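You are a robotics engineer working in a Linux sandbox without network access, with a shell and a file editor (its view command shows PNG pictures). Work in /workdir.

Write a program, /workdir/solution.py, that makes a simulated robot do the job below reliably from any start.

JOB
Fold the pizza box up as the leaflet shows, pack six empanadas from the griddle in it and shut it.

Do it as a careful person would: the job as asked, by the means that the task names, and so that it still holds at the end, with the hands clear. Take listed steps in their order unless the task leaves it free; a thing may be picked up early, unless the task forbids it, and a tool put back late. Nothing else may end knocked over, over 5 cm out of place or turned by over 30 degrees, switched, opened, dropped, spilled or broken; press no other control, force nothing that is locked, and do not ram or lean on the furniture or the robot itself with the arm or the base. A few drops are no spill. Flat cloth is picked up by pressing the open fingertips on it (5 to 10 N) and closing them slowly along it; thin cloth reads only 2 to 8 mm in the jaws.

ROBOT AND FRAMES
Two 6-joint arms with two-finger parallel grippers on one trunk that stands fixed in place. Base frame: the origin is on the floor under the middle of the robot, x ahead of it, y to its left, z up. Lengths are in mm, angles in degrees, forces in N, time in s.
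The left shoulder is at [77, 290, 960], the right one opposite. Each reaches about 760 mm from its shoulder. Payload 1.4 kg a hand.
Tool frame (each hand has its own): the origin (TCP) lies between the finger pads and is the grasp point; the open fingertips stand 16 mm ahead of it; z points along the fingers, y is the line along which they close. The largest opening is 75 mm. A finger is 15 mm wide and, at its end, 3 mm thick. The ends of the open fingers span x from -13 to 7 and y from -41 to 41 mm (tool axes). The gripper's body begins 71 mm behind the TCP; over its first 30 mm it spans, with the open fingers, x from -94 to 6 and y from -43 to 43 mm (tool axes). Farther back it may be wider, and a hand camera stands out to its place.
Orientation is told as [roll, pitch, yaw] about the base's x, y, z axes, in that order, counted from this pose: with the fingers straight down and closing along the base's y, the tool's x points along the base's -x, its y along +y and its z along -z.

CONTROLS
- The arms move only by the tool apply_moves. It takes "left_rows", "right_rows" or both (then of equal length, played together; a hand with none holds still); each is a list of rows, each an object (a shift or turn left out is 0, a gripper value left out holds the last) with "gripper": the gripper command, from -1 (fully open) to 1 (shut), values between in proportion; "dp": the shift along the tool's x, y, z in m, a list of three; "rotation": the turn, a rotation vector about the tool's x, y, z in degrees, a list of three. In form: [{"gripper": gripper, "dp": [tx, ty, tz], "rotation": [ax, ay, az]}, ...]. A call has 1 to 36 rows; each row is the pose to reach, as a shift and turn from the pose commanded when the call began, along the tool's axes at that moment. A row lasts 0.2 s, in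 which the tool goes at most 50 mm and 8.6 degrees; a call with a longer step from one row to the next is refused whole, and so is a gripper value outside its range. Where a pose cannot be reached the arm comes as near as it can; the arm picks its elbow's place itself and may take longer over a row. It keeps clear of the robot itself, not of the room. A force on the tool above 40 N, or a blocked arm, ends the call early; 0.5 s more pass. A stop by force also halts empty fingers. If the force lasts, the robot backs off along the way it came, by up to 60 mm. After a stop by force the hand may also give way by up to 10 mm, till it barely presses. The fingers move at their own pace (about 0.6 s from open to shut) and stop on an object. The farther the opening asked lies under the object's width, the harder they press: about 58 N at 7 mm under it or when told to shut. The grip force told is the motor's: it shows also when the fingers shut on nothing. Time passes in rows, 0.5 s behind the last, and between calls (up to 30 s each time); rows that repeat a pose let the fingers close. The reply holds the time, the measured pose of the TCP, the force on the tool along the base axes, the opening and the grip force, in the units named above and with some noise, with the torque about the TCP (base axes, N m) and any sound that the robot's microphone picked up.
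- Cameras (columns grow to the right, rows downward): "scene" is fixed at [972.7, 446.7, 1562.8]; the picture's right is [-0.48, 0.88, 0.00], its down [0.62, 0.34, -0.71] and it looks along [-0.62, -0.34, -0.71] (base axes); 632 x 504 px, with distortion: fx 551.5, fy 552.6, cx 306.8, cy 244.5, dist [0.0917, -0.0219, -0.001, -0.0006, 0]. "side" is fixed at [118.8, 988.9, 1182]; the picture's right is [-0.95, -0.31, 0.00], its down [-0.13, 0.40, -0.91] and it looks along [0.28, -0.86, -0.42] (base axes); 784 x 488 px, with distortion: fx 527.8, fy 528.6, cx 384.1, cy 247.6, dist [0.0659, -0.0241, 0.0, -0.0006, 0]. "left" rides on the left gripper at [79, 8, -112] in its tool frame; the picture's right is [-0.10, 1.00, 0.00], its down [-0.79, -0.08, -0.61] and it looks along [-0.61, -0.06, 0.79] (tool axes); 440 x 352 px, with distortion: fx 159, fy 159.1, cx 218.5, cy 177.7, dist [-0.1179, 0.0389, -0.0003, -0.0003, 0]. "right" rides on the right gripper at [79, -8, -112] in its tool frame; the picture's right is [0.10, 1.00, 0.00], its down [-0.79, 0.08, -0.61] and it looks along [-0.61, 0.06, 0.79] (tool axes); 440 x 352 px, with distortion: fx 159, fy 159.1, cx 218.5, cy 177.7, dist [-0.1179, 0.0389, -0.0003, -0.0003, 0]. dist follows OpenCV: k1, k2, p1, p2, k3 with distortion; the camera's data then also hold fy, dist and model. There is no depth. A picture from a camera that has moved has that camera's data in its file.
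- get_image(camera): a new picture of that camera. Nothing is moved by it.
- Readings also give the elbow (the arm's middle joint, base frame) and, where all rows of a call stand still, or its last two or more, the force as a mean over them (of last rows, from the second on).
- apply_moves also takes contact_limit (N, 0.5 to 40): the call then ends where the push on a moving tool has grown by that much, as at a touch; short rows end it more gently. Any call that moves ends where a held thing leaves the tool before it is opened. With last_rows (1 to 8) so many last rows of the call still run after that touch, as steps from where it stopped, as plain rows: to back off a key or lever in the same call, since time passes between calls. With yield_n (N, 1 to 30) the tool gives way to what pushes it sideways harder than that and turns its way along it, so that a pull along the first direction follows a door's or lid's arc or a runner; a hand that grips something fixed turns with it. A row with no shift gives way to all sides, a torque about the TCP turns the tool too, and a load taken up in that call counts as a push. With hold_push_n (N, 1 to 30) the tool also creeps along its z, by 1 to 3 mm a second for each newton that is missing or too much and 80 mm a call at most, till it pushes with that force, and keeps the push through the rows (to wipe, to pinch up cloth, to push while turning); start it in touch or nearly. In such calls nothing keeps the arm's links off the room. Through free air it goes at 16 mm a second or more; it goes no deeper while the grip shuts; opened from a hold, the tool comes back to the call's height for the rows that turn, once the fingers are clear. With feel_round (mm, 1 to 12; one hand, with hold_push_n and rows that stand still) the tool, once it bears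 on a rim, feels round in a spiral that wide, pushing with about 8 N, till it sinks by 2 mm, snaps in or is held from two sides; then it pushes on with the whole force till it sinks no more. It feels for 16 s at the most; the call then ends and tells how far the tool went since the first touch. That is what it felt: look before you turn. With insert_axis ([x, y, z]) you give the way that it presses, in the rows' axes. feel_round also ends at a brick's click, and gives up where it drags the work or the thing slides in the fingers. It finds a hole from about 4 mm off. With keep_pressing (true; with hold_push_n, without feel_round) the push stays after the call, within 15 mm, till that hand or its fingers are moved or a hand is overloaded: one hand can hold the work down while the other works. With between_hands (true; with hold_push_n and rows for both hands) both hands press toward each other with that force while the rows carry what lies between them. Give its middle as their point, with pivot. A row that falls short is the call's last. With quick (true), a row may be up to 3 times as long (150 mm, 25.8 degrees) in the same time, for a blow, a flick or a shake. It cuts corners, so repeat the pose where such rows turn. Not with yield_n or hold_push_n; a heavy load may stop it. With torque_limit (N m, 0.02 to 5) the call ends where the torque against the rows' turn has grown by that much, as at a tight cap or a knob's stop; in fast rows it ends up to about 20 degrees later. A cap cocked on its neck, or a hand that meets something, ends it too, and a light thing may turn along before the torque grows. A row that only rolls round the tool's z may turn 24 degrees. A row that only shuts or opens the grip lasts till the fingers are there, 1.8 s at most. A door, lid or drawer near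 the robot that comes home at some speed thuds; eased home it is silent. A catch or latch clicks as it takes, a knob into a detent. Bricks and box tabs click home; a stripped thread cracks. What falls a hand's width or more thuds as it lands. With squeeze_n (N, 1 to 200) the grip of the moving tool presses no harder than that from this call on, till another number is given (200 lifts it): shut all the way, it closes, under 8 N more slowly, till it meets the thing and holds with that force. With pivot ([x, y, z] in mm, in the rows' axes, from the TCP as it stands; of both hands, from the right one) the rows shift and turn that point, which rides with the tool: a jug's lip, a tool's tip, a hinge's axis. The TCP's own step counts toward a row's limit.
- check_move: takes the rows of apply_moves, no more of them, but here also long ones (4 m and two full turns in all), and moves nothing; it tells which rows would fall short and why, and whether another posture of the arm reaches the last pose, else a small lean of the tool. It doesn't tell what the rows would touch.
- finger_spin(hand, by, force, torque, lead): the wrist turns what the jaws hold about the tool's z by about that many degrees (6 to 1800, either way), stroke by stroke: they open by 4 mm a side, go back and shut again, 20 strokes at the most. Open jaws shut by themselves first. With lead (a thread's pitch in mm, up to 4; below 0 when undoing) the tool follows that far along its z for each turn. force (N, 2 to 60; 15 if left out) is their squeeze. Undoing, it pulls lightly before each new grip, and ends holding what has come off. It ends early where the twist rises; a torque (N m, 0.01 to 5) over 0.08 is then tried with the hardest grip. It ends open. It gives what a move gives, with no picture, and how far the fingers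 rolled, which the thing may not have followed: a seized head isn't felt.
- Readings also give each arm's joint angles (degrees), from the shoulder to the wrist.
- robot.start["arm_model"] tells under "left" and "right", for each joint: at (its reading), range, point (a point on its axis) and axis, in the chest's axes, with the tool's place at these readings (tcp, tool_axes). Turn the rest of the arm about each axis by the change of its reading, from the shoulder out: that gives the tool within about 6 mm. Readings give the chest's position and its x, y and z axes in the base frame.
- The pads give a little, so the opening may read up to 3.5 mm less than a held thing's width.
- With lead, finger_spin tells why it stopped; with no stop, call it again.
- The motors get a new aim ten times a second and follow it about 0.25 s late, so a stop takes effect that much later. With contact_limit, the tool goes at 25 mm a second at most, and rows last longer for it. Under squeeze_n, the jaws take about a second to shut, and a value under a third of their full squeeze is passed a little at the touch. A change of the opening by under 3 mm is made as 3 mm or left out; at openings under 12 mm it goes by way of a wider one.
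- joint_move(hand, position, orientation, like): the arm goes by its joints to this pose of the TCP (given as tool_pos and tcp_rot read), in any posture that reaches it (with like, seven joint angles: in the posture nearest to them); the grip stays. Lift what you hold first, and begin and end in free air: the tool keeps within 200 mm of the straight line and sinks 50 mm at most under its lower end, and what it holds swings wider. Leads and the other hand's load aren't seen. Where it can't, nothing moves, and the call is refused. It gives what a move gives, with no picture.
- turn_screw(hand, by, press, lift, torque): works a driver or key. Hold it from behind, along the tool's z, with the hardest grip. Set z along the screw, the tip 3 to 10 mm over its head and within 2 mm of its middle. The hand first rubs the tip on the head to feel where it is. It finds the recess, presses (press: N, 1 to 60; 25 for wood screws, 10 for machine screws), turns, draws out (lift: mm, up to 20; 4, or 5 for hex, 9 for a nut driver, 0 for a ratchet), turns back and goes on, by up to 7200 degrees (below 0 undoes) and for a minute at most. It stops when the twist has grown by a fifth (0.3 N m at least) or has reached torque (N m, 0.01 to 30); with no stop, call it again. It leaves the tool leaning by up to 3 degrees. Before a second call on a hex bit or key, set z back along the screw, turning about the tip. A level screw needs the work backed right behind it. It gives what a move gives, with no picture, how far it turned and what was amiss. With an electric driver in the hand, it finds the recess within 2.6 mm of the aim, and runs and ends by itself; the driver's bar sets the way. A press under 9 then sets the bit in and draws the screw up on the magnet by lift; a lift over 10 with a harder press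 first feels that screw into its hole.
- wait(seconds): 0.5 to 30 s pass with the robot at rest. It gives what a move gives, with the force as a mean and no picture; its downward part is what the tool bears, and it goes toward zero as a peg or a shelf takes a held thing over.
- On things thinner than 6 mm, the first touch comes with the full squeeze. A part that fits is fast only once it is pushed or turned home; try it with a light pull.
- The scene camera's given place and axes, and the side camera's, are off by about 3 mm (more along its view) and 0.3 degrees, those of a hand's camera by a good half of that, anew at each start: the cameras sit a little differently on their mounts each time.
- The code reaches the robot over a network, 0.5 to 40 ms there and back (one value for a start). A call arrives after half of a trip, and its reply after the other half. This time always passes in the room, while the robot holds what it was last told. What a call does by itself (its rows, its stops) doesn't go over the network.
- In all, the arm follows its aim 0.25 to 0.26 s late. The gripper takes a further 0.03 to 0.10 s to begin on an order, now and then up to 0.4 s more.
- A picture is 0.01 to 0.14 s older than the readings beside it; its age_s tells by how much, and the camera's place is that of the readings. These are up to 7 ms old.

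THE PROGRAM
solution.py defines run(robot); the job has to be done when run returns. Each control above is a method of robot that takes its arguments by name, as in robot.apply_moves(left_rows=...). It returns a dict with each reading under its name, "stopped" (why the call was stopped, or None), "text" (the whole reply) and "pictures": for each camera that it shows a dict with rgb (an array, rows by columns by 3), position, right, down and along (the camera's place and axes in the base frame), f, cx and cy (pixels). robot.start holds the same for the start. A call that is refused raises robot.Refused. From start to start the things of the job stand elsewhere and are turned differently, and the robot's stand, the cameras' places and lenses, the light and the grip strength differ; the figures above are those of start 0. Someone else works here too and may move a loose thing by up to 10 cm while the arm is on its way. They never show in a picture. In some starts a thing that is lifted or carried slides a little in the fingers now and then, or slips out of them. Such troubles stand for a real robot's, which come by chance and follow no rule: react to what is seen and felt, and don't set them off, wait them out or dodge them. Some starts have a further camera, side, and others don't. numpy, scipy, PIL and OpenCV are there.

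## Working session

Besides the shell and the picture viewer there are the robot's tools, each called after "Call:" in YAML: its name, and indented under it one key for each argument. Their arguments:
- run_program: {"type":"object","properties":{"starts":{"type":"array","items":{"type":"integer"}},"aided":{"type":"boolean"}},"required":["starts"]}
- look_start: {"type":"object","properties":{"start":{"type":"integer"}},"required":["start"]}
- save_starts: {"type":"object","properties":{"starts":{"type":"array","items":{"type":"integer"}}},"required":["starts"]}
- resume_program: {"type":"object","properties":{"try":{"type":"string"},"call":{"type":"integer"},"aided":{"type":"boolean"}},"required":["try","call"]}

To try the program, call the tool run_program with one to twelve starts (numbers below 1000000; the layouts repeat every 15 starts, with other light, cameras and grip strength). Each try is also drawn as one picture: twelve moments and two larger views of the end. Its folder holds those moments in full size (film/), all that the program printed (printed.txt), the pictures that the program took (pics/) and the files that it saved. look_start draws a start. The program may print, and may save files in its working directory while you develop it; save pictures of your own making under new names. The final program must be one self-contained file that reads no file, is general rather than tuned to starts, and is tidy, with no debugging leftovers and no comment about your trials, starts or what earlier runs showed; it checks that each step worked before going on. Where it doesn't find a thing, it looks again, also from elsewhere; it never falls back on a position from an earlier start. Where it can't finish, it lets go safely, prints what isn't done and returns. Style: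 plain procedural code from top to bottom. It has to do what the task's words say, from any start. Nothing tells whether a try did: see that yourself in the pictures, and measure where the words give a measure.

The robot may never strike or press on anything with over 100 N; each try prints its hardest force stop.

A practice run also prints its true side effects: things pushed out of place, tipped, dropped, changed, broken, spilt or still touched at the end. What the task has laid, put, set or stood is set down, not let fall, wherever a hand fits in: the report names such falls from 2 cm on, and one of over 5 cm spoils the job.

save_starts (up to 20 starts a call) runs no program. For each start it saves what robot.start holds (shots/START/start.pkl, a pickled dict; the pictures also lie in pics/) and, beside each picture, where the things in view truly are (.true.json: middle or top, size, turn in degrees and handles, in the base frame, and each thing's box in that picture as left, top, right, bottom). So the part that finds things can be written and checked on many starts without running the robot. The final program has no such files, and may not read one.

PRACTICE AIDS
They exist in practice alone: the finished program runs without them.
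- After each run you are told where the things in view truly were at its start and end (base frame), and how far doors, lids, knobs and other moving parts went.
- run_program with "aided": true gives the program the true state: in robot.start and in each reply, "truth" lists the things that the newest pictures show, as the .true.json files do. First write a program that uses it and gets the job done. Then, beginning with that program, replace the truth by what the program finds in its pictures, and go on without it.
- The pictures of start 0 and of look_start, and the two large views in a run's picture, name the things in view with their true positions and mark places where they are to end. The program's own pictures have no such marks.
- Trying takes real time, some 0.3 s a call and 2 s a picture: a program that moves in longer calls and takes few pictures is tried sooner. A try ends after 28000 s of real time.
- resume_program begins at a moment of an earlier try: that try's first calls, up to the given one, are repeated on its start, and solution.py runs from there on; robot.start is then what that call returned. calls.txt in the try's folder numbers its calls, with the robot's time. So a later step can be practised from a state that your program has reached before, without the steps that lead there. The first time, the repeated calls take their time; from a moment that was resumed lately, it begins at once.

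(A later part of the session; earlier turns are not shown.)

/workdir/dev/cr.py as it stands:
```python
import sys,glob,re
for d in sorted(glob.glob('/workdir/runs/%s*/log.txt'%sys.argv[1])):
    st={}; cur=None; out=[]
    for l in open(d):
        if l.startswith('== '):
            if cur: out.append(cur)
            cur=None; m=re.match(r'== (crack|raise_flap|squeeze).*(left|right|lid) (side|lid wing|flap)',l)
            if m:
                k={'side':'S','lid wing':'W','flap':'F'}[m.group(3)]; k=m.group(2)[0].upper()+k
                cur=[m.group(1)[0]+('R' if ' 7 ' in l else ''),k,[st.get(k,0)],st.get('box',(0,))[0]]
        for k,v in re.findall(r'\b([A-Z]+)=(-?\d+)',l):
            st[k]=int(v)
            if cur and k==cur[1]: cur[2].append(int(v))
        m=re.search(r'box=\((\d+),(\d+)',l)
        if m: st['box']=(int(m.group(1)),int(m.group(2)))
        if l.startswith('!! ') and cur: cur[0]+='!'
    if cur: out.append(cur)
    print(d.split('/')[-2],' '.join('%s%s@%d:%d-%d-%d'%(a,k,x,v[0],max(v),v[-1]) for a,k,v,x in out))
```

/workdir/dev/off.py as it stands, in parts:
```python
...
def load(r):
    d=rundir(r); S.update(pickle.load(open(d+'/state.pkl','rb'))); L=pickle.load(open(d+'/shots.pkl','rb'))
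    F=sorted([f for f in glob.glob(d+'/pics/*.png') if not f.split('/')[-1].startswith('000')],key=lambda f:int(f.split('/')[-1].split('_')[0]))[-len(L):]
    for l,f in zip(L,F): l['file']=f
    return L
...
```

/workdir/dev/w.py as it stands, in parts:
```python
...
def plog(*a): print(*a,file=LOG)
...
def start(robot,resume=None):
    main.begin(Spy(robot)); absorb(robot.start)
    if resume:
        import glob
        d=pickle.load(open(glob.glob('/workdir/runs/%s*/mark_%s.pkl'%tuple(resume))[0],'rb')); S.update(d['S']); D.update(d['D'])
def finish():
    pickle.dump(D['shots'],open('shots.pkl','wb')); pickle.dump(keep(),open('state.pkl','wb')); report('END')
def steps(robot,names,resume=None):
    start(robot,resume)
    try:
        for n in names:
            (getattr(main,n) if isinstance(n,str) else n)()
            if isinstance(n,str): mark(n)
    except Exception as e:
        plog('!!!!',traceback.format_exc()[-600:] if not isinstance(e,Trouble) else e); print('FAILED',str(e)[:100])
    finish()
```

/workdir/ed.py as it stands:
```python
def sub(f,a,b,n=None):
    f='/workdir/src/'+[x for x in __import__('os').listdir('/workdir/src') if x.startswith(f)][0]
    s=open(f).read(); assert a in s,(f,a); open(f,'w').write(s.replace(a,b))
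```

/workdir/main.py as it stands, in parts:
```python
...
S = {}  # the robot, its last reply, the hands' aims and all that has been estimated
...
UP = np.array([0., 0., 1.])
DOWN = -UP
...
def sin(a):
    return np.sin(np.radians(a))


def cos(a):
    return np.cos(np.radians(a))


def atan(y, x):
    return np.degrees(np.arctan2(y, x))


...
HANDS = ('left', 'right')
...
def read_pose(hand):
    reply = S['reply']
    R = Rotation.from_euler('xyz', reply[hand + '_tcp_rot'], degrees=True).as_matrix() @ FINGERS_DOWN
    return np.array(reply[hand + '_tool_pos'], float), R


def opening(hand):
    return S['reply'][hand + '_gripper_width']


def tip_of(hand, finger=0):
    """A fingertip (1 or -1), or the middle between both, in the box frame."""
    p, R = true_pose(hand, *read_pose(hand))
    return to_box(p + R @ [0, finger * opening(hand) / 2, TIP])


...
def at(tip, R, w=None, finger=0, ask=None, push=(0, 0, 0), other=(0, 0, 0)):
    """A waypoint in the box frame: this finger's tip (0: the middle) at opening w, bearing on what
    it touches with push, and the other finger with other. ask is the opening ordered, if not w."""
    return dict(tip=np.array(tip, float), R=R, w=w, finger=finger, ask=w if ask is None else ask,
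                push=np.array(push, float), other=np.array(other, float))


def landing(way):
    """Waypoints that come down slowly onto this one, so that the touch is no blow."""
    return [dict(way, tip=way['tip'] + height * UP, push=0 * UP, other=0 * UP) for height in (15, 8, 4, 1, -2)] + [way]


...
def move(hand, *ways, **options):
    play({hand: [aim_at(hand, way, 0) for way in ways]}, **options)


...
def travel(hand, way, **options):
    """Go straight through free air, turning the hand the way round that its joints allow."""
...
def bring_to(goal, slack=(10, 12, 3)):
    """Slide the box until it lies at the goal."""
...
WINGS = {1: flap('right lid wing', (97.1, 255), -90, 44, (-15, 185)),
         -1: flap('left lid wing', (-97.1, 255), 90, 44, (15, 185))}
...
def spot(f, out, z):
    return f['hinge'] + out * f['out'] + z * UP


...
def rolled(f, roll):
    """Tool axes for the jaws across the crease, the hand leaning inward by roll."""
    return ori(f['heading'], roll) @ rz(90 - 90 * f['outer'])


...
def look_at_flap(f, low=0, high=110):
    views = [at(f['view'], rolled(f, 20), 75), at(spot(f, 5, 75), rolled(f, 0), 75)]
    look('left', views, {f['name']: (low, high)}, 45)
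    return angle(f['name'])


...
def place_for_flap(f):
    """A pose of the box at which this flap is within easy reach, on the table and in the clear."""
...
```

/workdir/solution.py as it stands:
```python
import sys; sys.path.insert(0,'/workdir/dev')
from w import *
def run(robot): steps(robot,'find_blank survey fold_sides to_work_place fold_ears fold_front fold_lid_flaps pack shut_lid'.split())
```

```bash
cd /workdir; for s in 0 9; do echo "### $s"; awk '/== roll_front/{f=1} f' runs/106_start$s/log.txt | grep -v '^\.' | cut -c1-190 | head -48; done
```

```text
### 0
== roll_front 
221 fold_front/roll_front:1209 r[-30,-203,11] F[1,3,-4] w0/45 
222 fold_front/roll_front:1210 r[-24,-167,71] F[-1,3,4] w0/44 box=(385,209,742,2,0) FW=40 WT=8 IW=7
223 fold_front/roll_front:1214 r[-27,-143,88] F[1,2,4] w0/44 FW=59 RFE=88
224 fold_front/roll_front:1214 r[-29,-125,96] F[0,3,1] w0/44 box=(385,210,741,2,0) FW=72 IW=6 RFE=89
225 fold_front/roll_front:1214 r[-33,-106,90][-33,-96,100] F[2,5,-2] w15/0 FW=90 WT=7 RFE=90 LFE=90
226 fold_front/roll_front:1214 r[-34,-107,66][-33,-86,87] F[1,5,-3] w30/0 FW=91 WT=19 IW=13 RFE=96 LFE=93
227 fold_front/roll_front:1214 r[-35,-105,51][-34,-73,78] F[2,5,-6] w42/0 box=(384,210,741,1,0) WT=41 RFE=104 LFE=97
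228 fold_front/roll_front:1214 r[-34,-106,40][-34,-67,67] F[3,7,-8] w48/1 WT=43 IW=34 RFE=108
229 fold_front/roll_front:1214 r[-30,-103,33][-30,-62,56] F[4,7,-8] w48/1 WT=55 IW=40 RFE=106 LS=84 LFE=98
== lock_front 
230 fold_front/lock_front:1223 r[-32,-99,33][-32,-51,35] F[7,20,-4] w48/1 WT=60 IW=64 RFE=95 LS=86 LFE=94
231 fold_front/lock_front:1224 r[-32,-101,19][-32,-60,17] F[-3,-3,-10] w41/2 box=(385,210,742,1,0) FW=90 WT=52 IW=88 RFE=90 LFE=92 stopped in row 5 (right hand): the held thing left the tool
232 lock_front/take_aim:603 box=(385,210,741,1,0)
233 lock_front/take_aim:603 LFE=93
234 fold_front/lock_front:1224 r[-37,-100,9][-37,-59,8] F[-2,0,-7] w41/1 WT=51 IW=90 LFE=92
235 fold_front/lock_front:1226 r[-38,-98,7][-38,-66,6] F[-4,-8,-14] w32/7 box=(384,211,741,1,0) WT=50 IW=103 RFE=92
236 fold_front/lock_front:1229 r[-35,-99,10][-35,-68,9] F[-43,-107,-3] w32/6 box=(385,212,742,1,0) RFE=90 stopped in row 1 (right hand): the held thing left the tool; the commanded pose is n
237 lock_front/take_aim:603 
238 lock_front/take_aim:603 box=(385,212,741,1,0) LS=87
239 fold_front/lock_front:1229 r[-33,-96,10][-33,-88,10] F[-2,-7,-1] w8/48 box=(385,214,741,1,0) WT=58 IW=122 LS=88 LFE=90
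240 fold_front:1262 l[79,73,106][119,73,106] F[-1,-1,1] w40/0 box=(385,226,749,2,3) WT=59 IW=121
== seat_tabs 
243 fold_front/seat_tabs:1242 l[83,-93,54] F[5,-2,-3] w0/44 box=(383,227,748,2,3)
244 fold_front/seat_tabs:1244 l[82,-89,49] F[7,-1,-22] w0/44 IW=120
245 fold_front/seat_tabs:1247 r[-31,-94,10][-31,-70,11] F[-2,-6,1] w24/1 box=(381,225,743,4,1) WT=53 RS=88 IW=113
246 fold_front/seat_tabs:1252 r[-31,-91,10][-31,-82,10] F[-3,-8,0] w8/58 box=(380,224,746,4,2) WT=58 IW=122
247 fold_front/seat_tabs:1247 r[-30,-97,10][-31,-73,11] F[-1,-3,1] w24/1 box=(380,224,743,4,1) WT=54 IW=114
248 fold_front/seat_tabs:1252 r[-30,-92,10][-31,-84,10] F[-3,-6,0] w8/58 box=(379,222,745,5,2) WT=58 IW=122
249 fold_front/seat_tabs:1247 r[-30,-98,10][-30,-74,11] F[-2,-5,0] w24/0 box=(379,222,743,5,1) WT=53 IW=114
250 fold_front/seat_tabs:1252 r[-30,-93,10][-30,-85,11] F[-1,-3,0] w8/58 box=(378,221,744,5,2) FW=91 WT=57 IW=122
251 fold_front/seat_tabs:1253 l[81,-92,91] F[-2,0,1] w0/44 box=(379,220,744,5,1) FW=90 WT=58
253 fold_front/seat_tabs:1242 l[84,-92,55] F[0,0,-4] w0/44 
254 fold_front/seat_tabs:1244 l[83,-90,49] F[7,-1,-22] w0/43 
255 fold_front/seat_tabs:1247 r[-29,-99,10][-30,-75,11] F[-2,-4,0] w24/1 box=(379,220,742,5,0) WT=53 IW=114
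256 fold_front/seat_tabs:1252 r[-30,-94,10][-30,-86,10] F[-1,-3,0] w8/58 box=(379,220,745,5,2) FW=91 WT=57 IW=122
257 fold_front/seat_tabs:1247 r[-29,-99,10][-30,-75,11] F[-1,-2,0] w24/1 box=(379,220,742,5,0) FW=90 WT=53 IW=113
258 fold_front/seat_tabs:1252 r[-29,-94,10][-30,-86,10] F[-2,-3,0] w8/58 box=(379,220,745,5,2) FW=91 WT=57 IW=122
259 fold_front/seat_tabs:1247 r[-29,-99,10][-29,-75,11] F[-1,-3,0] w24/1 box=(379,220,742,5,0) FW=90 WT=52 IW=114
260 fold_front/seat_tabs:1252 r[-29,-94,10][-29,-86,11] F[-3,-6,0] w8/58 box=(379,220,744,5,2) WT=57 IW=122
261 fold_front/seat_tabs:1253 l[82,-92,92] F[2,-1,2] w0/44 box=(380,219,744,4,1) WT=58
263 fold_front/seat_tabs:1242 l[84,-96,54] F[0,0,-3] w0/44 IW=121
264 fold_front/seat_tabs:1244 l[84,-93,48] F[-4,2,-22] w0/44 
265 fold_front/seat_tabs:1247 r[-29,-100,11][-29,-76,12] F[-4,-8,0] w24/0 box=(380,219,742,4,0) WT=52 IW=114
266 fold_front/seat_tabs:1252 r[-29,-96,11][-30,-88,11] F[-3,-6,0] w8/58 box=(379,218,744,4,1) FW=91 WT=57 IW=122
267 fold_front/seat_tabs:1247 r[-29,-102,11][-29,-77,12] F[-4,-8,0] w24/1 box=(379,218,742,4,0) FW=90 WT=53 IW=114
268 fold_front/seat_tabs:1252 r[-29,-96,11][-29,-87,11] F[-3,-7,0] w8/58 box=(379,218,744,4,1) FW=91 WT=57 IW=122
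269 fold_front/seat_tabs:1247 r[-29,-102,11][-30,-78,12] F[-3,-7,0] w24/2 box=(379,218,742,5,0) FW=90 WT=53 IW=115
### 9
== roll_front 
223 fold_front/roll_front:1209 r[-30,-204,12] F[3,3,0] w0/46 FW=9
224 fold_front/roll_front:1210 r[-23,-167,72] F[0,3,2] w0/46 box=(390,206,741,5,0) FW=39 WT=10 IW=8
225 fold_front/roll_front:1214 r[-25,-145,88] F[-1,3,4] w0/46 box=(389,207,741,5,0) FW=56 WT=8 IW=7 RFE=88
226 fold_front/roll_front:1214 r[-28,-125,96] F[0,3,2] w0/46 FW=70 RFE=89
227 fold_front/roll_front:1214 r[-34,-106,88][-34,-95,99] F[2,4,-2] w15/0 LFE=90 FW=89 WT=7 IW=6 RFE=90
228 fold_front/roll_front:1214 r[-35,-110,64][-35,-88,85] F[3,7,-4] w30/0 LFE=92 FW=91 WT=15 IW=12 RFE=94
229 fold_front/roll_front:1214 r[-37,-107,49][-36,-75,77] F[4,8,-6] w42/0 box=(388,208,741,5,0) LFE=95 WT=39 RFE=102
230 fold_front/roll_front:1214 r[-36,-107,37][-36,-68,64] F[6,10,-7] w48/1 LFE=99 WT=64 IW=13 RFE=103
231 fold_front/roll_front:1214 r[-34,-107,34][-34,-65,56] F[5,8,-12] w48/0 WT=69 IW=24 RFE=102
== lock_front 
232 fold_front/lock_front:1223 r[-37,-97,29][-38,-49,31] F[6,15,-3] w48/1 LFE=93 LS=89 FW=90 WT=88 IW=37 RFE=92
233 fold_front/lock_front:1224 r[-40,-100,12][-40,-57,11] F[2,7,-8] w43/2 box=(389,208,742,5,0) LFE=90 LS=90 FW=89 WT=96 IW=46 RFE=90 stopped in row 7 (right hand): the held thing left the t
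234 lock_front/take_aim:603 box=(389,208,741,5,0) IW=49
235 lock_front/take_aim:603 FW=88 WT=94 IW=54
236 fold_front/lock_front:1224 r[-43,-101,8][-44,-59,7] F[1,5,-7] w42/0 IW=53
237 fold_front/lock_front:1226 r[-43,-96,6][-44,-63,5] F[0,-1,-14] w33/7 box=(389,209,741,5,0) FW=90 WT=96 IW=57
238 fold_front/lock_front:1229 r[-38,-96,10][-38,-87,11] F[-1,-4,-3] w9/42 box=(389,210,741,5,0) LS=88 WT=70 IW=110
239 fold_front:1262 l[80,72,105][120,72,106] F[4,-1,3] w40/0 box=(395,222,750,5,3)
== seat_tabs 
242 fold_front/seat_tabs:1242 l[82,-92,52] F[2,-1,-3] w0/46 box=(390,224,749,6,3)
243 fold_front/seat_tabs:1244 l[80,-88,45] F[0,1,-21] w0/45 box=(386,224,747,7,3)
244 fold_front/seat_tabs:1253 l[81,-92,91] F[-10,3,0] w0/46 box=(389,224,748,6,3)
246 fold_front/seat_tabs:1242 l[82,-89,51] F[-3,1,-3] w0/46 box=(387,224,747,7,3)
247 fold_front/seat_tabs:1244 l[81,-86,46] F[1,0,-21] w0/46 box=(386,224,747,7,3)
248 fold_front/seat_tabs:1247 r[-31,-98,11][-32,-75,12] F[0,-2,0] w24/1 box=(386,224,742,7,0) IW=109
249 fold_front/seat_tabs:1252 r[-31,-90,11][-32,-81,11] F[0,-1,0] w9/60 box=(383,221,745,9,2) WT=72 IW=108
250 fold_front/seat_tabs:1247 r[-32,-102,9][-32,-78,9] F[2,2,0] w24/1 box=(383,221,743,9,1) WT=74 IW=104 RS=90
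251 fold_front/seat_tabs:1252 r[-32,-92,9][-33,-83,9] F[0,-1,0] w9/60 box=(382,219,744,10,1) LS=89 WT=77
252 fold_front/seat_tabs:1247 r[-32,-103,9][-33,-80,9] F[0,-1,0] w24/1 box=(382,219,743,10,1) IW=102
253 fold_front/seat_tabs:1252 r[-32,-92,9][-33,-83,9] F[1,0,1] w9/60 box=(382,219,745,9,2) WT=78
254 fold_front/seat_tabs:1253 l[79,-90,91] F[5,-1,2] w0/46 box=(386,217,744,8,1) IW=103
256 fold_front/seat_tabs:1242 l[83,-95,50] F[1,-1,-2] w0/45 box=(386,216,743,7,1)
257 fold_front/seat_tabs:1244 l[82,-94,46] F[1,1,-21] w0/46 
258 fold_front/seat_tabs:1247 r[-30,-106,9][-31,-82,9] F[0,0,0] w24/0 box=(386,216,742,7,0) IW=101
259 fold_front/seat_tabs:1252 r[-31,-96,9][-31,-87,9] F[1,1,0] w9/60 box=(385,214,743,8,1) WT=79 IW=102 RS=89
260 fold_front/seat_tabs:1247 r[-31,-104,9][-31,-80,9] F[0,0,0] w24/0 box=(385,214,742,8,1) WT=78 IW=100
261 fold_front/seat_tabs:1252 r[-31,-96,9][-31,-88,9] F[0,0,0] w9/60 box=(384,213,743,8,1) WT=79 IW=101
262 fold_front/seat_tabs:1247 r[-30,-106,9][-30,-82,9] F[1,2,0] w24/0 box=(384,214,742,8,0) IW=100
263 fold_front/seat_tabs:1252 r[-30,-96,9][-30,-87,9] F[1,2,0] w9/60 box=(385,214,743,8,1) IW=101
264 fold_front/seat_tabs:1253 l[81,-96,91] F[5,-2,2] w0/46 box=(386,213,743,8,1)
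266 fold_front/seat_tabs:1242 l[84,-88,55] F[1,0,-4] w0/45 box=(386,212,743,7,1)
267 fold_front/seat_tabs:1244 l[83,-87,50] F[-1,1,-23] w0/46 
268 fold_front/seat_tabs:1247 r[-30,-106,9][-30,-81,9] F[0,-1,0] w24/0 box=(386,212,742,7,0) WT=88 IW=91 heard: click, click
269 fold_front/seat_tabs:1249 l[71,18,129] F[-8,1,-1] w0/45 box=(386,212,741,7,0) FW=89 WT=89 IW=90
270 fold_front/seat_tabs:1250 r[-32,-114,94][-32,-84,94] F[2,4,3] w30/0 box=(386,212,742,7,0)
>> look t523/903 box 383,209,7 err [-3. -3.  0.]  
MARK fold_front 275
```

```bash
cd /workdir; head -3 runs/106_start0/calls.txt | cut -c1-200; sed -n '200,203p' runs/106_start0/calls.txt | cut -c1-160; for s in 3 2 11 14 5 7 13; do echo "### $s"; awk '/== roll_front/{f=1} /== seat_tabs/{f=0} f' runs/106_start$s/log.txt | grep -v '^\.' | grep -v take_aim | sed 's/fold_front\///; s/stopped in row.*hand)://' | cut -c1-150 | tail -n +5 | head -13; done
```

```text
1 5.2 s apply_moves
2 6.4 s apply_moves
3 6.4 s get_image
200 374.2 s get_image
201 376.8 s apply_moves
202 379.8 s apply_moves
203 382.1 s apply_moves
### 3
329 roll_front:1214 r[-29,-126,95] F[1,4,2] w0/40 FW=70 RFE=89
330 roll_front:1214 r[-34,-105,89][-34,-95,100] F[4,5,-1] w15/0 WT=7 FW=89 IW=6 RFE=90
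331 roll_front:1214 r[-33,-115,59][-32,-93,79] F[2,7,-2] w30/0 WT=12 FW=91 IW=9 RFE=94
332 roll_front:1214 r[-32,-124,43][-30,-91,69] F[5,13,-8] w42/0 box=(396,204,741,4,0) WT=16 FW=92 IW=8 RFE=115
333 roll_front:1214 r[-33,-122,38][-31,-82,64] F[7,17,-13] w48/0 box=(396,206,741,4,0) LFE=99 WT=49 IW=9 RFE=118
334 roll_front:1214 r[-28,-113,40][-27,-71,62] F[10,19,-18] w48/0 box=(398,215,741,3,0) LFE=100 WT=53 IW=12 RFE=123
== lock_front 
335 lock_front:1223 r[-28,-115,62][-27,-67,60] F[4,12,-15] w48/0 LFE=103 WT=65 RFE=117 RS=91
336 lock_front:1224 r[-28,-108,60][-28,-67,57] F[5,11,-23] w42/0 LFE=104 WT=70 FW=91 IW=13 RFE=113
337 lock_front:1226 r[-28,-98,55][-29,-68,53] F[4,5,-29] w31/0 WT=74 IW=14 RFE=106
338 lock_front:1226 r[-29,-99,48][-30,-68,46] F[6,8,-30] w31/0 box=(399,215,741,3,0) LFE=106 WT=89 IW=8 RFE=107
339 lock_front:1226 r[-24,-101,59][-24,-70,57] F[11,16,-36] w32/0 box=(399,216,742,3,0) LFE=105 WT=88 IW=6 RFE=94  the arm was blocked; the commanded 
!! lock_front  the arm was blocked; the commanded pose is now the measured one
### 2
202 roll_front:1214 r[-30,-124,95] F[0,2,1] w0/42 box=(397,204,741,4,0) FW=71 RFE=89
203 roll_front:1214 r[-33,-106,89][-33,-95,100] F[2,4,-1] w15/0 LFE=89 FW=89 WT=7 IW=6 RFE=90
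204 roll_front:1214 r[-33,-109,67][-33,-87,88] F[2,6,-5] w30/0 LFE=92 FW=91 WT=14 IW=11 RFE=93
205 roll_front:1214 r[-34,-105,52][-33,-74,80] F[4,7,-6] w42/1 box=(396,205,741,4,0) LFE=96 WT=35 IW=13 RFE=102
206 roll_front:1214 r[-33,-105,40][-33,-66,68] F[4,6,-8] w48/0 LFE=98 WT=50 IW=22 RFE=108
207 roll_front:1214 r[-32,-106,33][-32,-64,57] F[7,10,-11] w48/1 LFE=99 WT=61 IW=31 RFE=107
== lock_front 
208 lock_front:1223 r[-32,-97,38][-32,-49,39] F[4,10,-6] w48/1 LS=86 LFE=96 WT=60 IW=58 RFE=96
209 lock_front:1224 r[-33,-99,15][-33,-58,14] F[0,5,-8] w41/2 box=(396,205,742,4,0) LS=87 LFE=93 FW=90 WT=61 IW=80 RFE=90  the held thing left the too
212 lock_front:1224 r[-37,-98,7][-37,-58,6] F[-2,1,-6] w41/2 LFE=92 WT=60 IW=82
213 lock_front:1226 r[-37,-97,6][-38,-65,5] F[-4,-5,-13] w32/7 box=(396,206,741,4,0) WT=57 IW=97 RFE=92
214 lock_front:1229 r[-34,-93,8][-34,-84,8] F[-6,-10,-1] w9/57 box=(396,210,741,3,0) LS=88 LFE=90 WT=63 IW=116 RFE=90
215 fold_front:1262 l[79,72,105][119,72,106] F[4,-1,3] w40/0 box=(398,218,748,4,3) WT=64
### 11
221 roll_front:1214 r[-30,-124,96] F[1,4,2] w0/35 box=(399,202,741,4,0) FW=72 IW=6 WT=7 RFE=89
222 roll_front:1214 r[-33,-105,89][-34,-95,100] F[2,4,-2] w15/0 LFE=90 FW=90 RFE=90
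223 roll_front:1214 r[-34,-107,69][-33,-85,90] F[3,7,-5] w30/0 LFE=92 FW=91 IW=13 WT=17 RFE=93
224 roll_front:1214 r[-35,-103,53][-34,-72,81] F[6,8,-6] w42/1 box=(398,202,741,4,0) LFE=96 WT=39 RS=90 RFE=98
225 roll_front:1214 r[-34,-103,39][-33,-64,67] F[4,5,-7] w48/1 LFE=99 IW=18 WT=59 RFE=99
226 roll_front:1214 r[-33,-106,30][-33,-64,54] F[4,5,-9] w48/1 LS=88 WT=78 RFE=98
== lock_front 
227 lock_front:1223 r[-38,-99,29][-39,-51,30] F[2,8,-4] w48/1 LS=92 LFE=94 IW=25 WT=98 RFE=92
228 lock_front:1224 r[-43,-100,9][-43,-59,7] F[-2,-1,-8] w41/2 box=(398,203,741,4,0) LS=91 LFE=93 FW=90 IW=46
229 lock_front:1226 r[-41,-100,10][-41,-68,9] F[-3,-5,-16] w32/7 box=(398,203,742,4,0) LFE=92 IW=57  the held thing left the tool; the commanded pose 
232 lock_front:1226 r[-43,-99,7][-43,-67,6] F[0,1,-15] w32/7 
233 lock_front:1229 r[-39,-98,10][-39,-89,10] F[0,-2,-3] w9/47 box=(399,204,741,4,0) LS=88 LFE=90 IW=110 WT=71 RFE=90
234 fold_front:1262 l[80,73,105][120,73,106] F[-2,0,1] w40/0 box=(404,218,751,5,3)
### 14
252 roll_front:1214 r[-28,-124,95] F[-1,2,2] w0/32 FW=71
253 roll_front:1214 r[-35,-106,88][-35,-95,98] F[3,4,-1] w15/0 LFE=90 FW=90 WT=7 IW=6 RFE=90
254 roll_front:1214 r[-32,-115,61][-31,-93,81] F[2,8,-3] w30/0 LFE=92 FW=91 WT=12 IW=10 RFE=93
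255 roll_front:1214 r[-34,-111,48][-33,-79,75] F[3,8,-7] w42/0 box=(395,203,741,4,0) LFE=96 WT=37 IW=12 RFE=108
256 roll_front:1214 r[-33,-111,38][-32,-72,65] F[5,10,-9] w48/0 LFE=99 WT=57 IW=18 RFE=112
257 roll_front:1214 r[-28,-103,35][-28,-62,59] F[8,11,-10] w48/0 WT=56 IW=35 RFE=109
== lock_front 
258 lock_front:1223 r[-29,-97,37][-29,-49,38] F[4,9,-5] w48/2 LFE=95 LS=86 WT=59 IW=60 RFE=96
259 lock_front:1224 r[-38,-98,8][-38,-57,7] F[2,8,-6] w42/8 LFE=91 LS=85 FW=89 WT=46 IW=92 RFE=90
260 lock_front:1226 r[-38,-97,6][-38,-63,6] F[-1,0,-13] w34/10 box=(395,204,741,4,0) LFE=92 LS=86 FW=90 IW=104
261 lock_front:1229 r[-34,-96,9][-34,-87,9] F[-4,-8,-1] w8/48 box=(396,205,741,4,0) LFE=90 LS=88 WT=58 IW=122
262 fold_front:1262 l[80,72,107][120,72,107] F[-1,0,1] w40/0 box=(395,218,748,5,3) IW=121
### 5
217 roll_front:1214 r[-29,-124,95] F[0,4,2] w0/41 box=(388,203,741,5,0) FW=71 RFE=89
218 roll_front:1214 r[-33,-104,90][-33,-94,101] F[1,3,-2] w15/0 LFE=90 FW=90 WT=7 IW=6 RFE=90
219 roll_front:1214 r[-33,-108,66][-33,-86,87] F[0,5,-3] w30/0 LFE=92 FW=91 WT=16 IW=12 RFE=94
220 roll_front:1214 r[-34,-105,51][-33,-73,79] F[2,6,-5] w42/0 box=(388,204,741,5,0) LFE=96 WT=38 IW=13 RFE=101
221 roll_front:1214 r[-33,-105,41][-33,-66,69] F[7,9,-7] w48/1 LFE=99 WT=56 IW=14 RFE=102
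222 roll_front:1214 r[-32,-106,34][-32,-64,57] F[7,9,-10] w48/0 LS=86 WT=72 IW=19 RFE=100
== lock_front 
223 lock_front:1223 r[-31,-98,35][-31,-50,37] F[7,16,-5] w48/1 LFE=94 LS=90 WT=87 IW=32 RFE=94
224 lock_front:1224 r[-33,-101,16][-33,-57,14] F[-5,-3,-9] w44/1 box=(388,204,742,5,0) LFE=92 FW=90 WT=97 IW=41 RFE=92  the held thing left the tool; 
227 lock_front:1224 r[-36,-99,8][-36,-58,7] F[-2,2,-7] w41/3 WT=98 IW=45 RFE=91
228 lock_front:1226 r[-37,-98,8][-37,-65,7] F[-3,-4,-14] w32/6 box=(387,205,741,5,0) IW=55
229 lock_front:1229 r[-34,-99,10][-34,-66,9] F[-55,-96,-2] w32/5 box=(388,205,742,5,0) IW=56  the held thing left the tool; the commanded pose is now 
232 lock_front:1229 r[-34,-95,9][-34,-87,9] F[1,1,-1] w9/54 box=(388,207,741,5,0) LS=88 WT=70 IW=110 RFE=90
### 7
253 roll_front:1214 r[-29,-124,96] F[-1,3,1] w0/43 FW=72 IW=6 RFE=89
254 roll_front:1214 r[-34,-106,86][-34,-95,97] F[1,4,0] w15/0 LFE=91 WT=7 FW=90 RFE=90
255 roll_front:1214 r[-32,-117,58][-31,-95,78] F[0,6,-3] w30/0 LFE=92 WT=12 FW=91 IW=9 RFE=96
256 roll_front:1214 r[-32,-115,47][-31,-83,74] F[3,10,-6] w42/0 box=(396,203,741,5,0) LFE=97 WT=37 IW=11 RFE=110
257 roll_front:1214 r[-32,-115,40][-31,-76,67] F[5,13,-11] w48/0 LFE=99 WT=52 FW=92 IW=20 RFE=117
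258 roll_front:1214 r[-26,-100,36][-26,-58,60] F[4,7,-9] w48/2 box=(396,204,741,5,0) WT=55 FW=91 IW=38 RFE=110
== lock_front 
259 lock_front:1223 r[-31,-97,34][-31,-49,36] F[6,16,-4] w48/2 LFE=94 WT=54 IW=69 LS=85 RFE=96
260 lock_front:1224 r[-36,-100,12][-37,-56,11] F[-2,2,-8] w44/2 box=(396,204,742,5,0) LFE=91 WT=47 FW=89 IW=89 RFE=90  the held thing left the tool; t
263 lock_front:1224 r[-39,-98,9][-39,-57,8] F[-3,0,-7] w41/2 box=(396,204,741,5,0) LS=86
264 lock_front:1226 r[-37,-100,11][-37,-67,10] F[-5,-7,-15] w32/1 box=(396,204,742,5,0) LFE=90 IW=106  the held thing left the tool; the commanded pos
267 lock_front:1226 r[-39,-96,7][-39,-65,6] F[-1,1,-14] w32/6 
268 lock_front:1229 r[-34,-95,10][-34,-87,10] F[0,-3,-1] w8/55 box=(397,206,741,4,0) LFE=90 WT=57 FW=91 IW=122 LS=88
### 13
521 roll_front:1214 r[-29,-125,95] F[1,4,1] w0/41 FW=71 WT=7 IW=6 RFE=89
522 roll_front:1214 r[-32,-107,90][-33,-97,100] F[2,6,-3] w15/0 box=(393,203,741,4,0) LFE=90 FW=90 RFE=90
523 roll_front:1214 r[-33,-108,67][-33,-87,88] F[3,9,-5] w30/0 LFE=92 FW=91 WT=17 IW=12 RFE=93
524 roll_front:1214 r[-34,-104,49][-34,-73,77] F[1,6,-5] w42/1 LFE=96 WT=44 IW=13 RFE=99
525 roll_front:1214 r[-34,-106,36][-34,-67,64] F[2,5,-6] w48/1 LFE=99 WT=68 IW=14
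526 roll_front:1214 r[-30,-104,32][-30,-61,56] F[1,2,-8] w48/1 LS=88 WT=78 IW=16 RFE=96
== lock_front 
527 lock_front:1223 r[-36,-99,30][-37,-51,31] F[4,12,-4] w48/1 LS=92 LFE=94 WT=98 IW=24 RFE=93
528 lock_front:1224 r[-39,-100,9][-40,-59,7] F[-3,-1,-7] w41/2 LFE=93 IW=46 RFE=92
529 lock_front:1226 r[-37,-100,11][-37,-69,9] F[-2,-2,-15] w32/7 box=(393,204,742,4,0) LFE=92 FW=90 IW=55  the held thing left the tool; the commanded
532 lock_front:1226 r[-39,-99,7][-40,-67,6] F[-1,0,-14] w32/6 
533 lock_front:1229 r[-36,-97,11][-36,-89,11] F[0,-1,-3] w9/40 box=(393,205,741,3,0) LS=88 LFE=90 WT=70 IW=110 RFE=90
534 fold_front:1262 l[79,74,108][119,74,109] F[6,-2,2] w40/0 box=(397,217,749,4,3)
```

```bash
cd /workdir; awk '/MARK fold_front/{f=1} f' runs/106_start7/log.txt | grep -v '^\.' | sed 's/fold_flap\///; s/stopped in row \([0-9]*\).*hand):/row\1/' | cut -c1-170 | sed -n 1,42p; echo; awk '/MARK fold_front/{f=1} f' runs/106_start9/log.txt | grep -v '^\.' | sed 's/fold_flap\///; s/stopped in row \([0-9]*\).*hand):/row\1/' | cut -c1-170 | sed -n 1,16p; python3 dev/cr.py 106 | tail -22 | cut -c1-200
```

```text
MARK fold_front 313
== bring_to [384.  75.   4.] 
== shove 1 [384.  75.   4.] 
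315 bring_to/shove:854 l[99,61,27] F[4,-2,0] w2/29 box=(392,210,742,7,0) RS=90
316 bring_to/shove:857 l[56,-80,95][97,-82,95] F[-15,9,-1] w40/0 box=(382,73,742,4,0)
>> look t588/1044 box 384,77,3 err [ 2.  4. -1.] WT 90(81) IW 90(98) 
>> look t593/1051 box 384,76,4 err [ 2.  3. -0.] WT 90(81) IW 90(98) 
== crack right lid wing 
326 crack:940 l[89,255,3][149,254,0] F[1,0,-6] w60/0 
327 crack:942 l[87,254,2][138,254,-1] F[2,-1,-21] w51/15 
328 crack:950 l[84,255,1][111,255,16] F[-2,0,-16] w30/0 RW=0
329 crack:952 l[74,253,67][149,253,68] F[17,0,2] w75/0 box=(382,72,742,4,0)
>> look t607/1070 box 384,76,4 err [ 2.  4. -0.] WT 90(81) IW 90(98) 
== crack right lid wing 
335 crack:940 l[89,254,3][149,253,0] F[5,0,-6] w60/0 
336 crack:942 l[88,254,2][139,254,-1] F[-8,0,-21] w51/13 
337 crack:950 l[85,253,1][109,253,14] F[-1,1,-16] w27/0 box=(383,73,742,4,0)
338 crack:952 l[76,255,68][150,255,68] F[12,-1,1] w75/0 
>> look t622/1090 box 384,76,4 err [ 1.  3. -0.] WT 90(81) IW 90(98) 
== crack right lid wing 
344 crack:940 l[88,253,3][149,253,0] F[7,0,-6] w60/0 
345 crack:942 l[87,252,2][139,252,-1] F[-8,0,-21] w52/15 
346 crack:950 l[84,255,1][107,255,14] F[0,-1,-17] w27/0 box=(383,73,742,3,0)
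347 crack:952 l[75,256,68][150,256,68] F[4,0,1] w75/0 box=(383,73,742,4,0)
>> look t636/1111 box 384,76,4 err [ 1.  3. -0.] WT 90(81) IW 90(98) 
== crack right lid wing 
353 crack:940 l[88,255,3][148,255,0] F[7,-1,-6] w60/0 
354 crack:942 l[86,254,2][138,254,-1] F[-4,0,-21] w52/16 
355 crack:950 l[83,255,1][109,255,15] F[1,-1,-17] w30/0 
356 crack:952 l[72,255,67][147,255,67] F[11,-1,2] w75/0 box=(383,72,742,4,0)
>> look t651/1130 box 384,76,4 err [ 1.  4. -0.] WT 90(81) IW 90(98) 
== crack right lid wing 
362 crack:940 l[89,254,3][149,254,0] F[4,0,-6] w60/0 
363 crack:942 l[87,254,2][138,254,-1] F[3,-1,-21] w51/12 
364 crack:950 l[85,254,1][107,254,13] F[4,0,-15] w25/0 box=(384,73,742,4,0)
365 crack:952 l[74,254,67][149,253,68] F[24,-1,3] w75/0 box=(383,72,742,4,0)
>> look t666/1151 box 384,76,4 err [ 1.  4. -0.] WT 90(81) IW 90(98) 
== crack right lid wing 
371 crack:940 l[90,254,3][149,254,0] F[-4,0,-6] w59/0 
372 crack:942 l[88,253,2][138,253,-1] F[-6,1,-21] w50/9 box=(384,73,742,4,0)
373 crack:950 l[87,256,1][111,256,15] F[-3,0,-15] w28/0 
374 crack:952 l[77,255,67][152,255,67] F[11,0,2] w75/0 

MARK fold_front 275
== bring_to [384.  75.   4.] 
== shove 1 [384.  75.   4.] 
277 bring_to/shove:854 l[100,60,28] F[4,-1,0] w2/30 box=(385,212,742,7,0)
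278 bring_to/shove:857 l[68,-75,99][109,-77,98] F[-4,1,1] w40/0 box=(387,80,742,4,0) RS=90
>> look t539/926 box 384,77,4 err [-3. -3.  0.]  
>> look t543/933 box 384,77,4 err [-3. -3.  0.]  
== crack right lid wing 
288 crack:940 l[89,253,2][149,253,-1] F[-2,1,-5] w60/0 
289 crack:942 l[86,253,-2][136,253,-5] F[-7,0,-20] w50/10 box=(388,80,742,4,0) RW=1
290 crack:950 l[87,253,0][114,253,15] F[-2,-1,-15] w31/0 box=(387,80,742,4,0) RW=14
291 crack:952 l[78,252,67][153,252,67] F[11,-1,1] w75/0 box=(387,79,742,5,0)
>> look t558/952 box 383,75,4 err [-4. -4. -1.]  
== raise_flap [384.  75.   4.] 0 0 right lid wing 
297 raise_flap:969 l[75,254,2][146,254,-1] F[2,0,-2] w71/0 
298 raise_flap:973 l[81,255,32][85,255,32] F[-3,0,-4] w4/38 box=(365,77,742,5,0) RW=75
106_start0 cRS@303:0-11-11 rRS@299:11-84-40 rRRS@343:40-136-80 cLS@405:0-9-9 rLS@405:9-85-40 rRLS@428:40-135-79
106_start1 cRS@397:0-9-9 cRS@395:9-37-16 rRS@389:16-89-44 rRRS@373:44-136-80
106_start11 cRS@351:0-14-14 rRS@348:14-87-44 rRRS@340:44-136-80 cLS@406:0-10-10 rLS@406:10-84-40 rRLS@441:40-130-76 sLS@414:76-137-80
106_start13 cRS@399:0-14-14 rRS@396:14-89-44 rRRS@374:43-136-80 cLS@441:0-12-12 cLS@443:12-47-20 cLS@450:20-56-25 cLS@455:25-52-25 rLS@459:25-88-45 rRLS@472:45-123-72 sLS@450:72-138-81 cRW@381:1-15-15
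106_start14 cRS@398:0-6-6 c!RS@400:6-11-11 rRS@399:11-89-44 rRRS@372:44-136-80 cLS@409:0-0-0 cLS@406:0-1-1 cLS@406:1-5-5 cLS@405:5-10-10 rLS@405:10-86-43 rRLS@436:43-129-76 sLS@417:76-136-80
106_start2 cRS@396:0-14-14 rRS@392:14-88-44 rRRS@365:44-137-80 cLS@413:0-10-10 rLS@415:10-85-40 rRLS@447:40-136-80
106_start3 cRS@389:0-10-10 c!RS@388:10-13-13 rRS@382:13-13-10 rRS@352:10-10-10 rRS@328:10-78-36 rRRS@376:36-136-80 cLS@414:0-9-9 rLS@413:9-9-9 rLS@435:9-9-7 cLS@447:7-10-10 rLS@450:10-10-7 cLS@462:7-1
106_start5 cLS@398:0-11-11 rLS@398:11-86-41 rRLS@420:41-133-78 sLS@400:78-137-81 cRS@391:1-13-13 rRS@390:13-87-42 rRRS@357:42-136-80 cRW@383:1-10-10 rRW@382:10-60-27 rRW@348:27-89-46 rRRW@363:46-144-8
106_start7 cRS@421:0-5-5 c!RS@422:5-14-14 rRS@418:14-91-44 rRRS@375:44-135-80 cLS@414:0-6-6 cLS@414:6-13-13 cLS@415:13-40-17 cLS@422:17-49-20 cLS@426:20-58-25 rLS@428:25-88-45 rRLS@439:45-125-73 sLS@4
106_start9 cLS@411:0-9-9 cLS@411:9-42-16 cLS@415:16-51-21 cLS@418:21-59-26 cLS@420:26-70-32 rRLS@423:32-131-77 sLS@414:77-137-81 cRS@395:1-14-14 rRS@392:14-86-41 rRRS@356:41-136-80 cRW@387:0-14-14 rRW
```

```bash
cd /workdir; cat dev/ed.py; python3 - <<'E'
import sys; sys.path.insert(0,'dev')
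s=open('dev/w.py').read()
s=s.replace("""    if resume:
        import glob
        d=pickle.load(open(glob.glob('/workdir/runs/%s*/mark_%s.pkl'%tuple(resume))[0],'rb')); S.update(d['S']); D.update(d['D'])
""","""    if resume and robot.start['clock']>1:
        import glob,re
        best=(1e9,)
        for f in glob.glob('/workdir/runs/%s*/log.txt'%resume):
            d=os.path.dirname(f); T={int(l.split()[0]):float(l.split()[1]) for l in open(d+'/calls.txt') if l[0].isdigit()}
            for name,n in re.findall(r'^MARK (\\S+) (\\d+)',open(f).read(),re.M):
                if int(n) in T:
                    m=pickle.load(open(d+'/mark_%s.pkl'%name,'rb'))
                    best=min(best,(abs(T[int(n)]-robot.start['clock'])+sum(np.linalg.norm(m['S']['aim'][h][0]-read_pose(h)[0]) for h in HANDS)/20,d,name,n))
        plog('RESUME',best); d=pickle.load(open(best[1]+'/mark_%s.pkl'%best[2],'rb')); S.update(d['S']); D.update(d['D']); return best[2]
""")
s=s.replace("""    start(robot,resume)
    try:
""","""    at_=start(robot,resume)
    if at_ in names: names=names[names.index(at_)+1:]
    try:
""")
s=s.replace("def steps(robot,names,resume=None):","ALL='find_blank survey fold_sides to_work_place fold_ears fold_front fold_lid_flaps pack shut_lid'.split()\ndef steps(robot,names,resume=None):")
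open('dev/w.py','w').write(s)
E
tail -25 dev/w.py | cut -c1-160; cat src/h_pack.py
```

```text
def start(robot,resume=None):
    main.begin(Spy(robot)); absorb(robot.start)
    if resume and robot.start['clock']>1:
        import glob,re
        best=(1e9,)
        for f in glob.glob('/workdir/runs/%s*/log.txt'%resume):
            d=os.path.dirname(f); T={int(l.split()[0]):float(l.split()[1]) for l in open(d+'/calls.txt') if l[0].isdigit()}
            for name,n in re.findall(r'^MARK (\S+) (\d+)',open(f).read(),re.M):
                if int(n) in T:
                    m=pickle.load(open(d+'/mark_%s.pkl'%name,'rb'))
                    best=min(best,(abs(T[int(n)]-robot.start['clock'])+sum(np.linalg.norm(m['S']['aim'][h][0]-read_pose(h)[0]) for h in HANDS)/20,d,name,n))
        plog('RESUME',best); d=pickle.load(open(best[1]+'/mark_%s.pkl'%best[2],'rb')); S.update(d['S']); D.update(d['D']); return best[2]
def finish():
    pickle.dump(D['shots'],open('shots.pkl','wb')); pickle.dump(keep(),open('state.pkl','wb')); report('END')
ALL='find_blank survey fold_sides to_work_place fold_ears fold_front fold_lid_flaps pack shut_lid'.split()
def steps(robot,names,resume=None):
    at_=start(robot,resume)
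    if at_ in names: names=names[names.index(at_)+1:]
    try:
        for n in names:
            (getattr(main,n) if isinstance(n,str) else n)()
            if isinstance(n,str): mark(n)
    except Exception as e:
        plog('!!!!',traceback.format_exc()[-600:] if not isinstance(e,Trouble) else e); print('FAILED',str(e)[:100])
    finish()


# ---------------------------------------------------------------- finding the empanadas

EMPANADA = np.array(  # its hull: the crimped rim and the dome, the straight side toward -y
    [(39 * cos(t), -15 + 37 * sin(t), z) for t in range(-9, 190, 9) for z in (11, 16)] +
    [(a * cos(t), -4 + b * sin(t), z) for a, b, z in ((38.5, 17.5, 13), (35, 15, 22), (24.5, 9, 29)) for t in range(0, 360, 15)])


def slopes(layer, half):
    """At each cell the direction in which the layer rises, fading where it rises by less than half."""
    gx, gy = (cv2.Sobel(layer, cv2.CV_32F, k, 1 - k) / 8 for k in (0, 1))
    return np.array([gx, gy]) / np.sqrt(gx * gx + gy * gy + half ** 2)


def spot_empanadas(shot, centre, reach, cell=2.5):
    """Match an empanada's golden outline all over this square. Returns score, x, y and heading of each match."""
    line, n = np.arange(-reach - 66, reach + 66.1, cell), int(60 / cell)
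    grid = np.stack(np.meshgrid(line, line, indexing='ij'), -1) + centre[:2]
    rgb, shown = from_above(shot, 'rgb', 12, grid)
    shown = cv2.erode(shown.astype(np.float32), np.ones((5, 5)))
    gold = cv2.GaussianBlur(rgb[..., 0] - rgb[..., 2], None, 1.2 / cell)
    fields, gold = shown * slopes(gold, 4 * cell), shown * np.clip((gold - 40) / 45, 0, 1)
    eye = camera_of(shot, S['x'])[0]
    slant = (centre[:2] - eye[:2]) / (eye[2] - S['x'][2] - 20)
    headings, scores = np.arange(0, 360, 6), []
    for heading in headings:
        points = EMPANADA @ rz(heading).T
        hull = cv2.convexHull(np.rint(((points[:, :2] + slant * (points[:, 2:] - 12)) / cell + n) * 16).astype(np.int32))
        inside = cv2.fillConvexPoly(np.zeros((2 * n + 1,) * 2, np.uint8), hull[:, 0, ::-1].copy(), 255, cv2.LINE_AA, 4)
        inside = cv2.GaussianBlur(inside.astype(np.float32), None, 1 / cell)
        kernels = slopes(inside, 90)
        match = sum(cv2.filter2D(field, -1, kernel) for field, kernel in zip(fields, kernels)) / np.hypot(*kernels).sum()
        gap = cell * cv2.distanceTransform((inside < 128).astype(np.uint8), cv2.DIST_L2, 5)
        ring = (abs(gap - 7) < 2.5).astype(np.float32)
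        within, around = (cv2.filter2D(gold, -1, part / part.sum()) for part in (inside, ring))
        scores.append(match * np.maximum(0, within - 1.5 * around))
    scores, found = np.array(scores), []
    best = scores.max(0) * (abs(grid - centre[:2]).max(-1) <= reach)
    while best.max() > .3:
        i, j = np.unravel_index(best.argmax(), best.shape)
        near = scores[:, i - 1:i + 2, j - 1:j + 2]
        weight = np.maximum(0, near - .92 * near.max()) * (cos(headings - headings[near[:, 1, 1].argmax()]) > .8)[:, None, None]
        x, y = np.tensordot(weight.sum(0), grid[i - 1:i + 2, j - 1:j + 2], 2) / weight.sum()
        heading = atan(weight.sum((1, 2)) @ sin(headings), weight.sum((1, 2)) @ cos(headings))
        found.append(vec(best[i, j], x, y, heading))
        best[np.linalg.norm((grid - (x, y)) @ rz(heading)[:2, :2] / (62, 36), axis=-1) < 1] = 0
    return found


def empanadas_from(views):
    """What the right hand sees from these places, each with the middle of the square to search."""
    found = []
    for view, centre, reach in views:
        travel('right', view)
        found += spot_empanadas(snap('right'), centre, reach)
    found.sort(key=lambda e: -e[0])
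    return [e for i, e in enumerate(found) if all(np.linalg.norm(e[1:3] - better[1:3]) > 30 for better in found[:i])]


def views_over_griddle(y):
    for x, z, pitch, middle in ((350, 200, -3, 270), (470, 200, -20, 470), (560, 170, -36, 620)):
        yield in_room((x, y, S['x'][2] + z), ori(0, 0, pitch), 75), vec(middle, y), 220


def place_in_box(e):
    return to_box(vec(*e[1:3], S['x'][2]))[:2]


# ---------------------------------------------------------------- packing

SLOTS = [vec(u, v) for u in (-45, 45) for v in (-48, 2, 52)]
GRIP_HEIGHT, OVER_WALLS = 9, 66
OVER_BOX = at((-15, -10, 170), ori(5, 0, -17), 75)


def grip_for(e):
    """The fingertips' place in the box frame, the tool's heading and its pitch for taking this empanada."""
    P = vec(*place_in_box(e), GRIP_HEIGHT)

    def spare(heading, pitch):
        R = ori(heading, 0, pitch)
        camera = S['x'][:3] + box_frame()[1] @ (P + R @ vec(79, 0, -128))
        return min(camera[0] - 180, *(room(joints_for('right', at(P + z * UP, R))[0]) for z in (0, OVER_WALLS)))

    grips = [(heading, pitch) for pitch in (-30, -33, -22, -14, -6, 2, 9, 15) for heading in e[3] - S['x'][3] + vec(0, 180)]
    return (P, *max(grips, key=lambda grip: min(spare(*grip), 18)))


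def gap_beside(e, others):
    """The room for a finger between this empanada and its nearest neighbour."""
    apart = [abs((other[1:3] - e[1:3]) @ rz(e[3])[:2, :2]) for other in others if other is not e]
    return min([40] + [across - 43 for along, across in apart if along < 55])


def holding():
    return S['reply']['right_grasp_force'] > 1.2


def close_gently():
    """Close in on the empanada by steps, short of a squeeze that would dent it."""
    for width in (41, 40.5, 39.7, 38.6, 37.4):
        for ask in (52, width):
            call('apply_moves', right_rows=[dict(gripper=1 - ask / 37.5)], squeeze_n=7.9)
        dwell(.5)
        if S['reply']['right_grasp_force'] > 2.8:
            return
    raise Trouble('the jaws found no empanada')


def carry_to(P, R):
    """Lift the empanada just over the walls, take it to this place and set it down."""
    here = at(tip_of('right'), box_frame()[1].T @ true_pose('right', *read_pose('right'))[1])
    rise = GRIP_HEIGHT + OVER_WALLS - here['tip'][2]
    move('right', *[dict(here, tip=here['tip'] + share * rise * UP) for share in (.05, .2, 1)], step=20, carry_on=holding)
    travel('right', at(P + OVER_WALLS * UP, R), carry_on=holding)
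    move('right', at(P + 8 * UP, R), at(P + 3 * UP, R), at(P, R), step=12, carry_on=holding)
    move('right', *[at(P, R, 52)] * 3, at(P + 100 * UP, R, 52), step=15)


def pack_one(e, slot, w):
    """Go down to the empanada, looking again on the way, and put it in the slot. False if it is gone."""
    P, heading, pitch = grip_for(e)
    travel('right', at(P + 100 * UP, ori(heading, 0, pitch), w), squeeze_n=7.9)
    for height in (OVER_WALLS, 36):
        seen = empanadas_from([(at(P + height * UP, ori(heading, 0, pitch), w), e[1:3], 16)])
        if not seen or np.linalg.norm(seen[0][1:3] - e[1:3]) > 15:
            return False
        e = seen[0]
        P, heading = vec(*place_in_box(e), GRIP_HEIGHT), heading + (e[3] - S['x'][3] - heading + 90) % 180 - 90
    R = ori(heading, 0, pitch)
    move('right', *[at(P + height * UP, R, w) for height in (30, 20, 10, 4, 0)])
    close_gently()
    while pitch > -30 and (pitch > -10 and slot[0] > 0 or not reaches('right', at((*slot, 75), ori(0, 0, pitch)), spare=15)):
        pitch -= 2
    try:
        carry_to(vec(slot[0] - pitch / 12, slot[1], GRIP_HEIGHT), ori(0, 0, pitch))
    except Trouble:
        if holding():
            take_aim('right', *read_pose('right'))
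            carry_to(P, R)
        raise
    return True


def in_slot(e, slot):
    return (abs(place_in_box(e) - slot) < (17, 15)).all() and abs(sin(e[3] - S['x'][3])) < .45


def pack():
    """Fill the slots, the near column first. One that slipped inside the box is laid straight."""
    bring_to(best_place(vec(388, 58, 3), vec(10, 15, 4), [(u, -120) for u in (-90, 0, 90)]), (8, 10, 3))
    park('left')
    lying, tidied, y = [], 0, -200
    for attempt in range(20):
        look('right', [OVER_BOX], reach=14)
        packed = empanadas_from([(OVER_BOX, S['x'][:2], 75)])
        astray = [e for e in packed if not any(in_slot(e, slot) for slot in SLOTS)][:3 - tidied]
        if len(packed) >= 6 and not astray:
            return
        if not lying and not astray:
            lying = [e for e in empanadas_from(views_over_griddle(y)) if abs(place_in_box(e)).max() > HALF and e[0] > .36]
            lying = sorted(lying[:6 - len(packed)], key=lambda e: e[1] + 400 * (gap_beside(e, lying) < 12))
            y = np.mean([e[2] for e in lying]) if lying else -200 + 90 * (-1) ** attempt
        if not lying and not astray:
            continue
        tidied += bool(astray)
        e, others = (astray[0], packed) if astray else (lying.pop(0), lying)
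        taken = [place_in_box(other) for other in packed if other is not e]
        slot = max(SLOTS, key=lambda slot: min([1] + [(abs(p - slot) / (78, 40)).max() for p in taken]))
        try:
            if not pack_one(e, slot, np.clip(38 + gap_beside(e, others), 52, 62)):
                lying = []
        except Trouble:
            back_off()
            lying = []
    raise Trouble('not all six empanadas are in the box')cat: dev/ed.py: No such file or directory
```

```bash
cd /workdir; cat ed.py; echo; cat > solution.py <<'E'
import sys; sys.path.insert(0,'/workdir/dev')
from w import *
def trial(f,bias,sq,down,last=39,split=True):
    plog('== trial',bias,sq,down)
    inner, out, length, fold = -f['outer'], f['out'], f['length'], 0
    edge = length; w = edge + 15; level = -atan(3, w)
    P, R = spot(f, -8, 3), rolled(f, level)
    travel('left', at(P + 67 * UP, rolled(f, 0), w, inner), squeeze_n=sq)
    move('left', *landing(at(P, R, w, inner, push=3 * DOWN, other=bias * DOWN)))
    P = tip_of('left', inner)
    move('left', at(P, R, w, inner, push=10 * DOWN, other=bias * DOWN - out),
         at(P, R, w, inner, push=down * DOWN, other=bias * DOWN - 2 * out),
         at(P, R, w - 7, inner, ask=0, push=down * DOWN, other=bias * DOWN - 3 * out))
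    P, behind, ways = tip_of('left', inner), opening('left') - edge, []
    for t in np.linspace(0, 39, 14)[1:]:
        if t>last: break
        x, z = behind + length * cos(max(t, fold)), length * sin(t)
        R = rolled(f, level + atan(z, x))
        move('left', at(P, R, np.hypot(x, z), inner, ask=0, push=down * DOWN, other=-3 * out))
        if opening('left')<35: break
    P = tip_of('left', inner)
    move('left', at(P, R, 75, inner, push=5 * DOWN), at(P - 8 * out + 6 * UP, rolled(f, 15), 75, inner),
         at(P - 8 * out + 67 * UP, rolled(f, 0), 75, inner), turn=8)
    look_at_flap(f)
def test():
    f=WINGS[1]; bring_to(place_for_flap(f), (15, 25, 6)); look_at_flap(f)
    trial(f,3,14,18)
    if D['truth']['RW']<3: trial(f,9,14,18)
def run(robot): steps(robot,[test],resume='106')
E
```

```text
def sub(f,a,b,n=None):
    f='/workdir/src/'+[x for x in __import__('os').listdir('/workdir/src') if x.startswith(f)][0]
    s=open(f).read(); assert a in s,(f,a); open(f,'w').write(s.replace(a,b))
```

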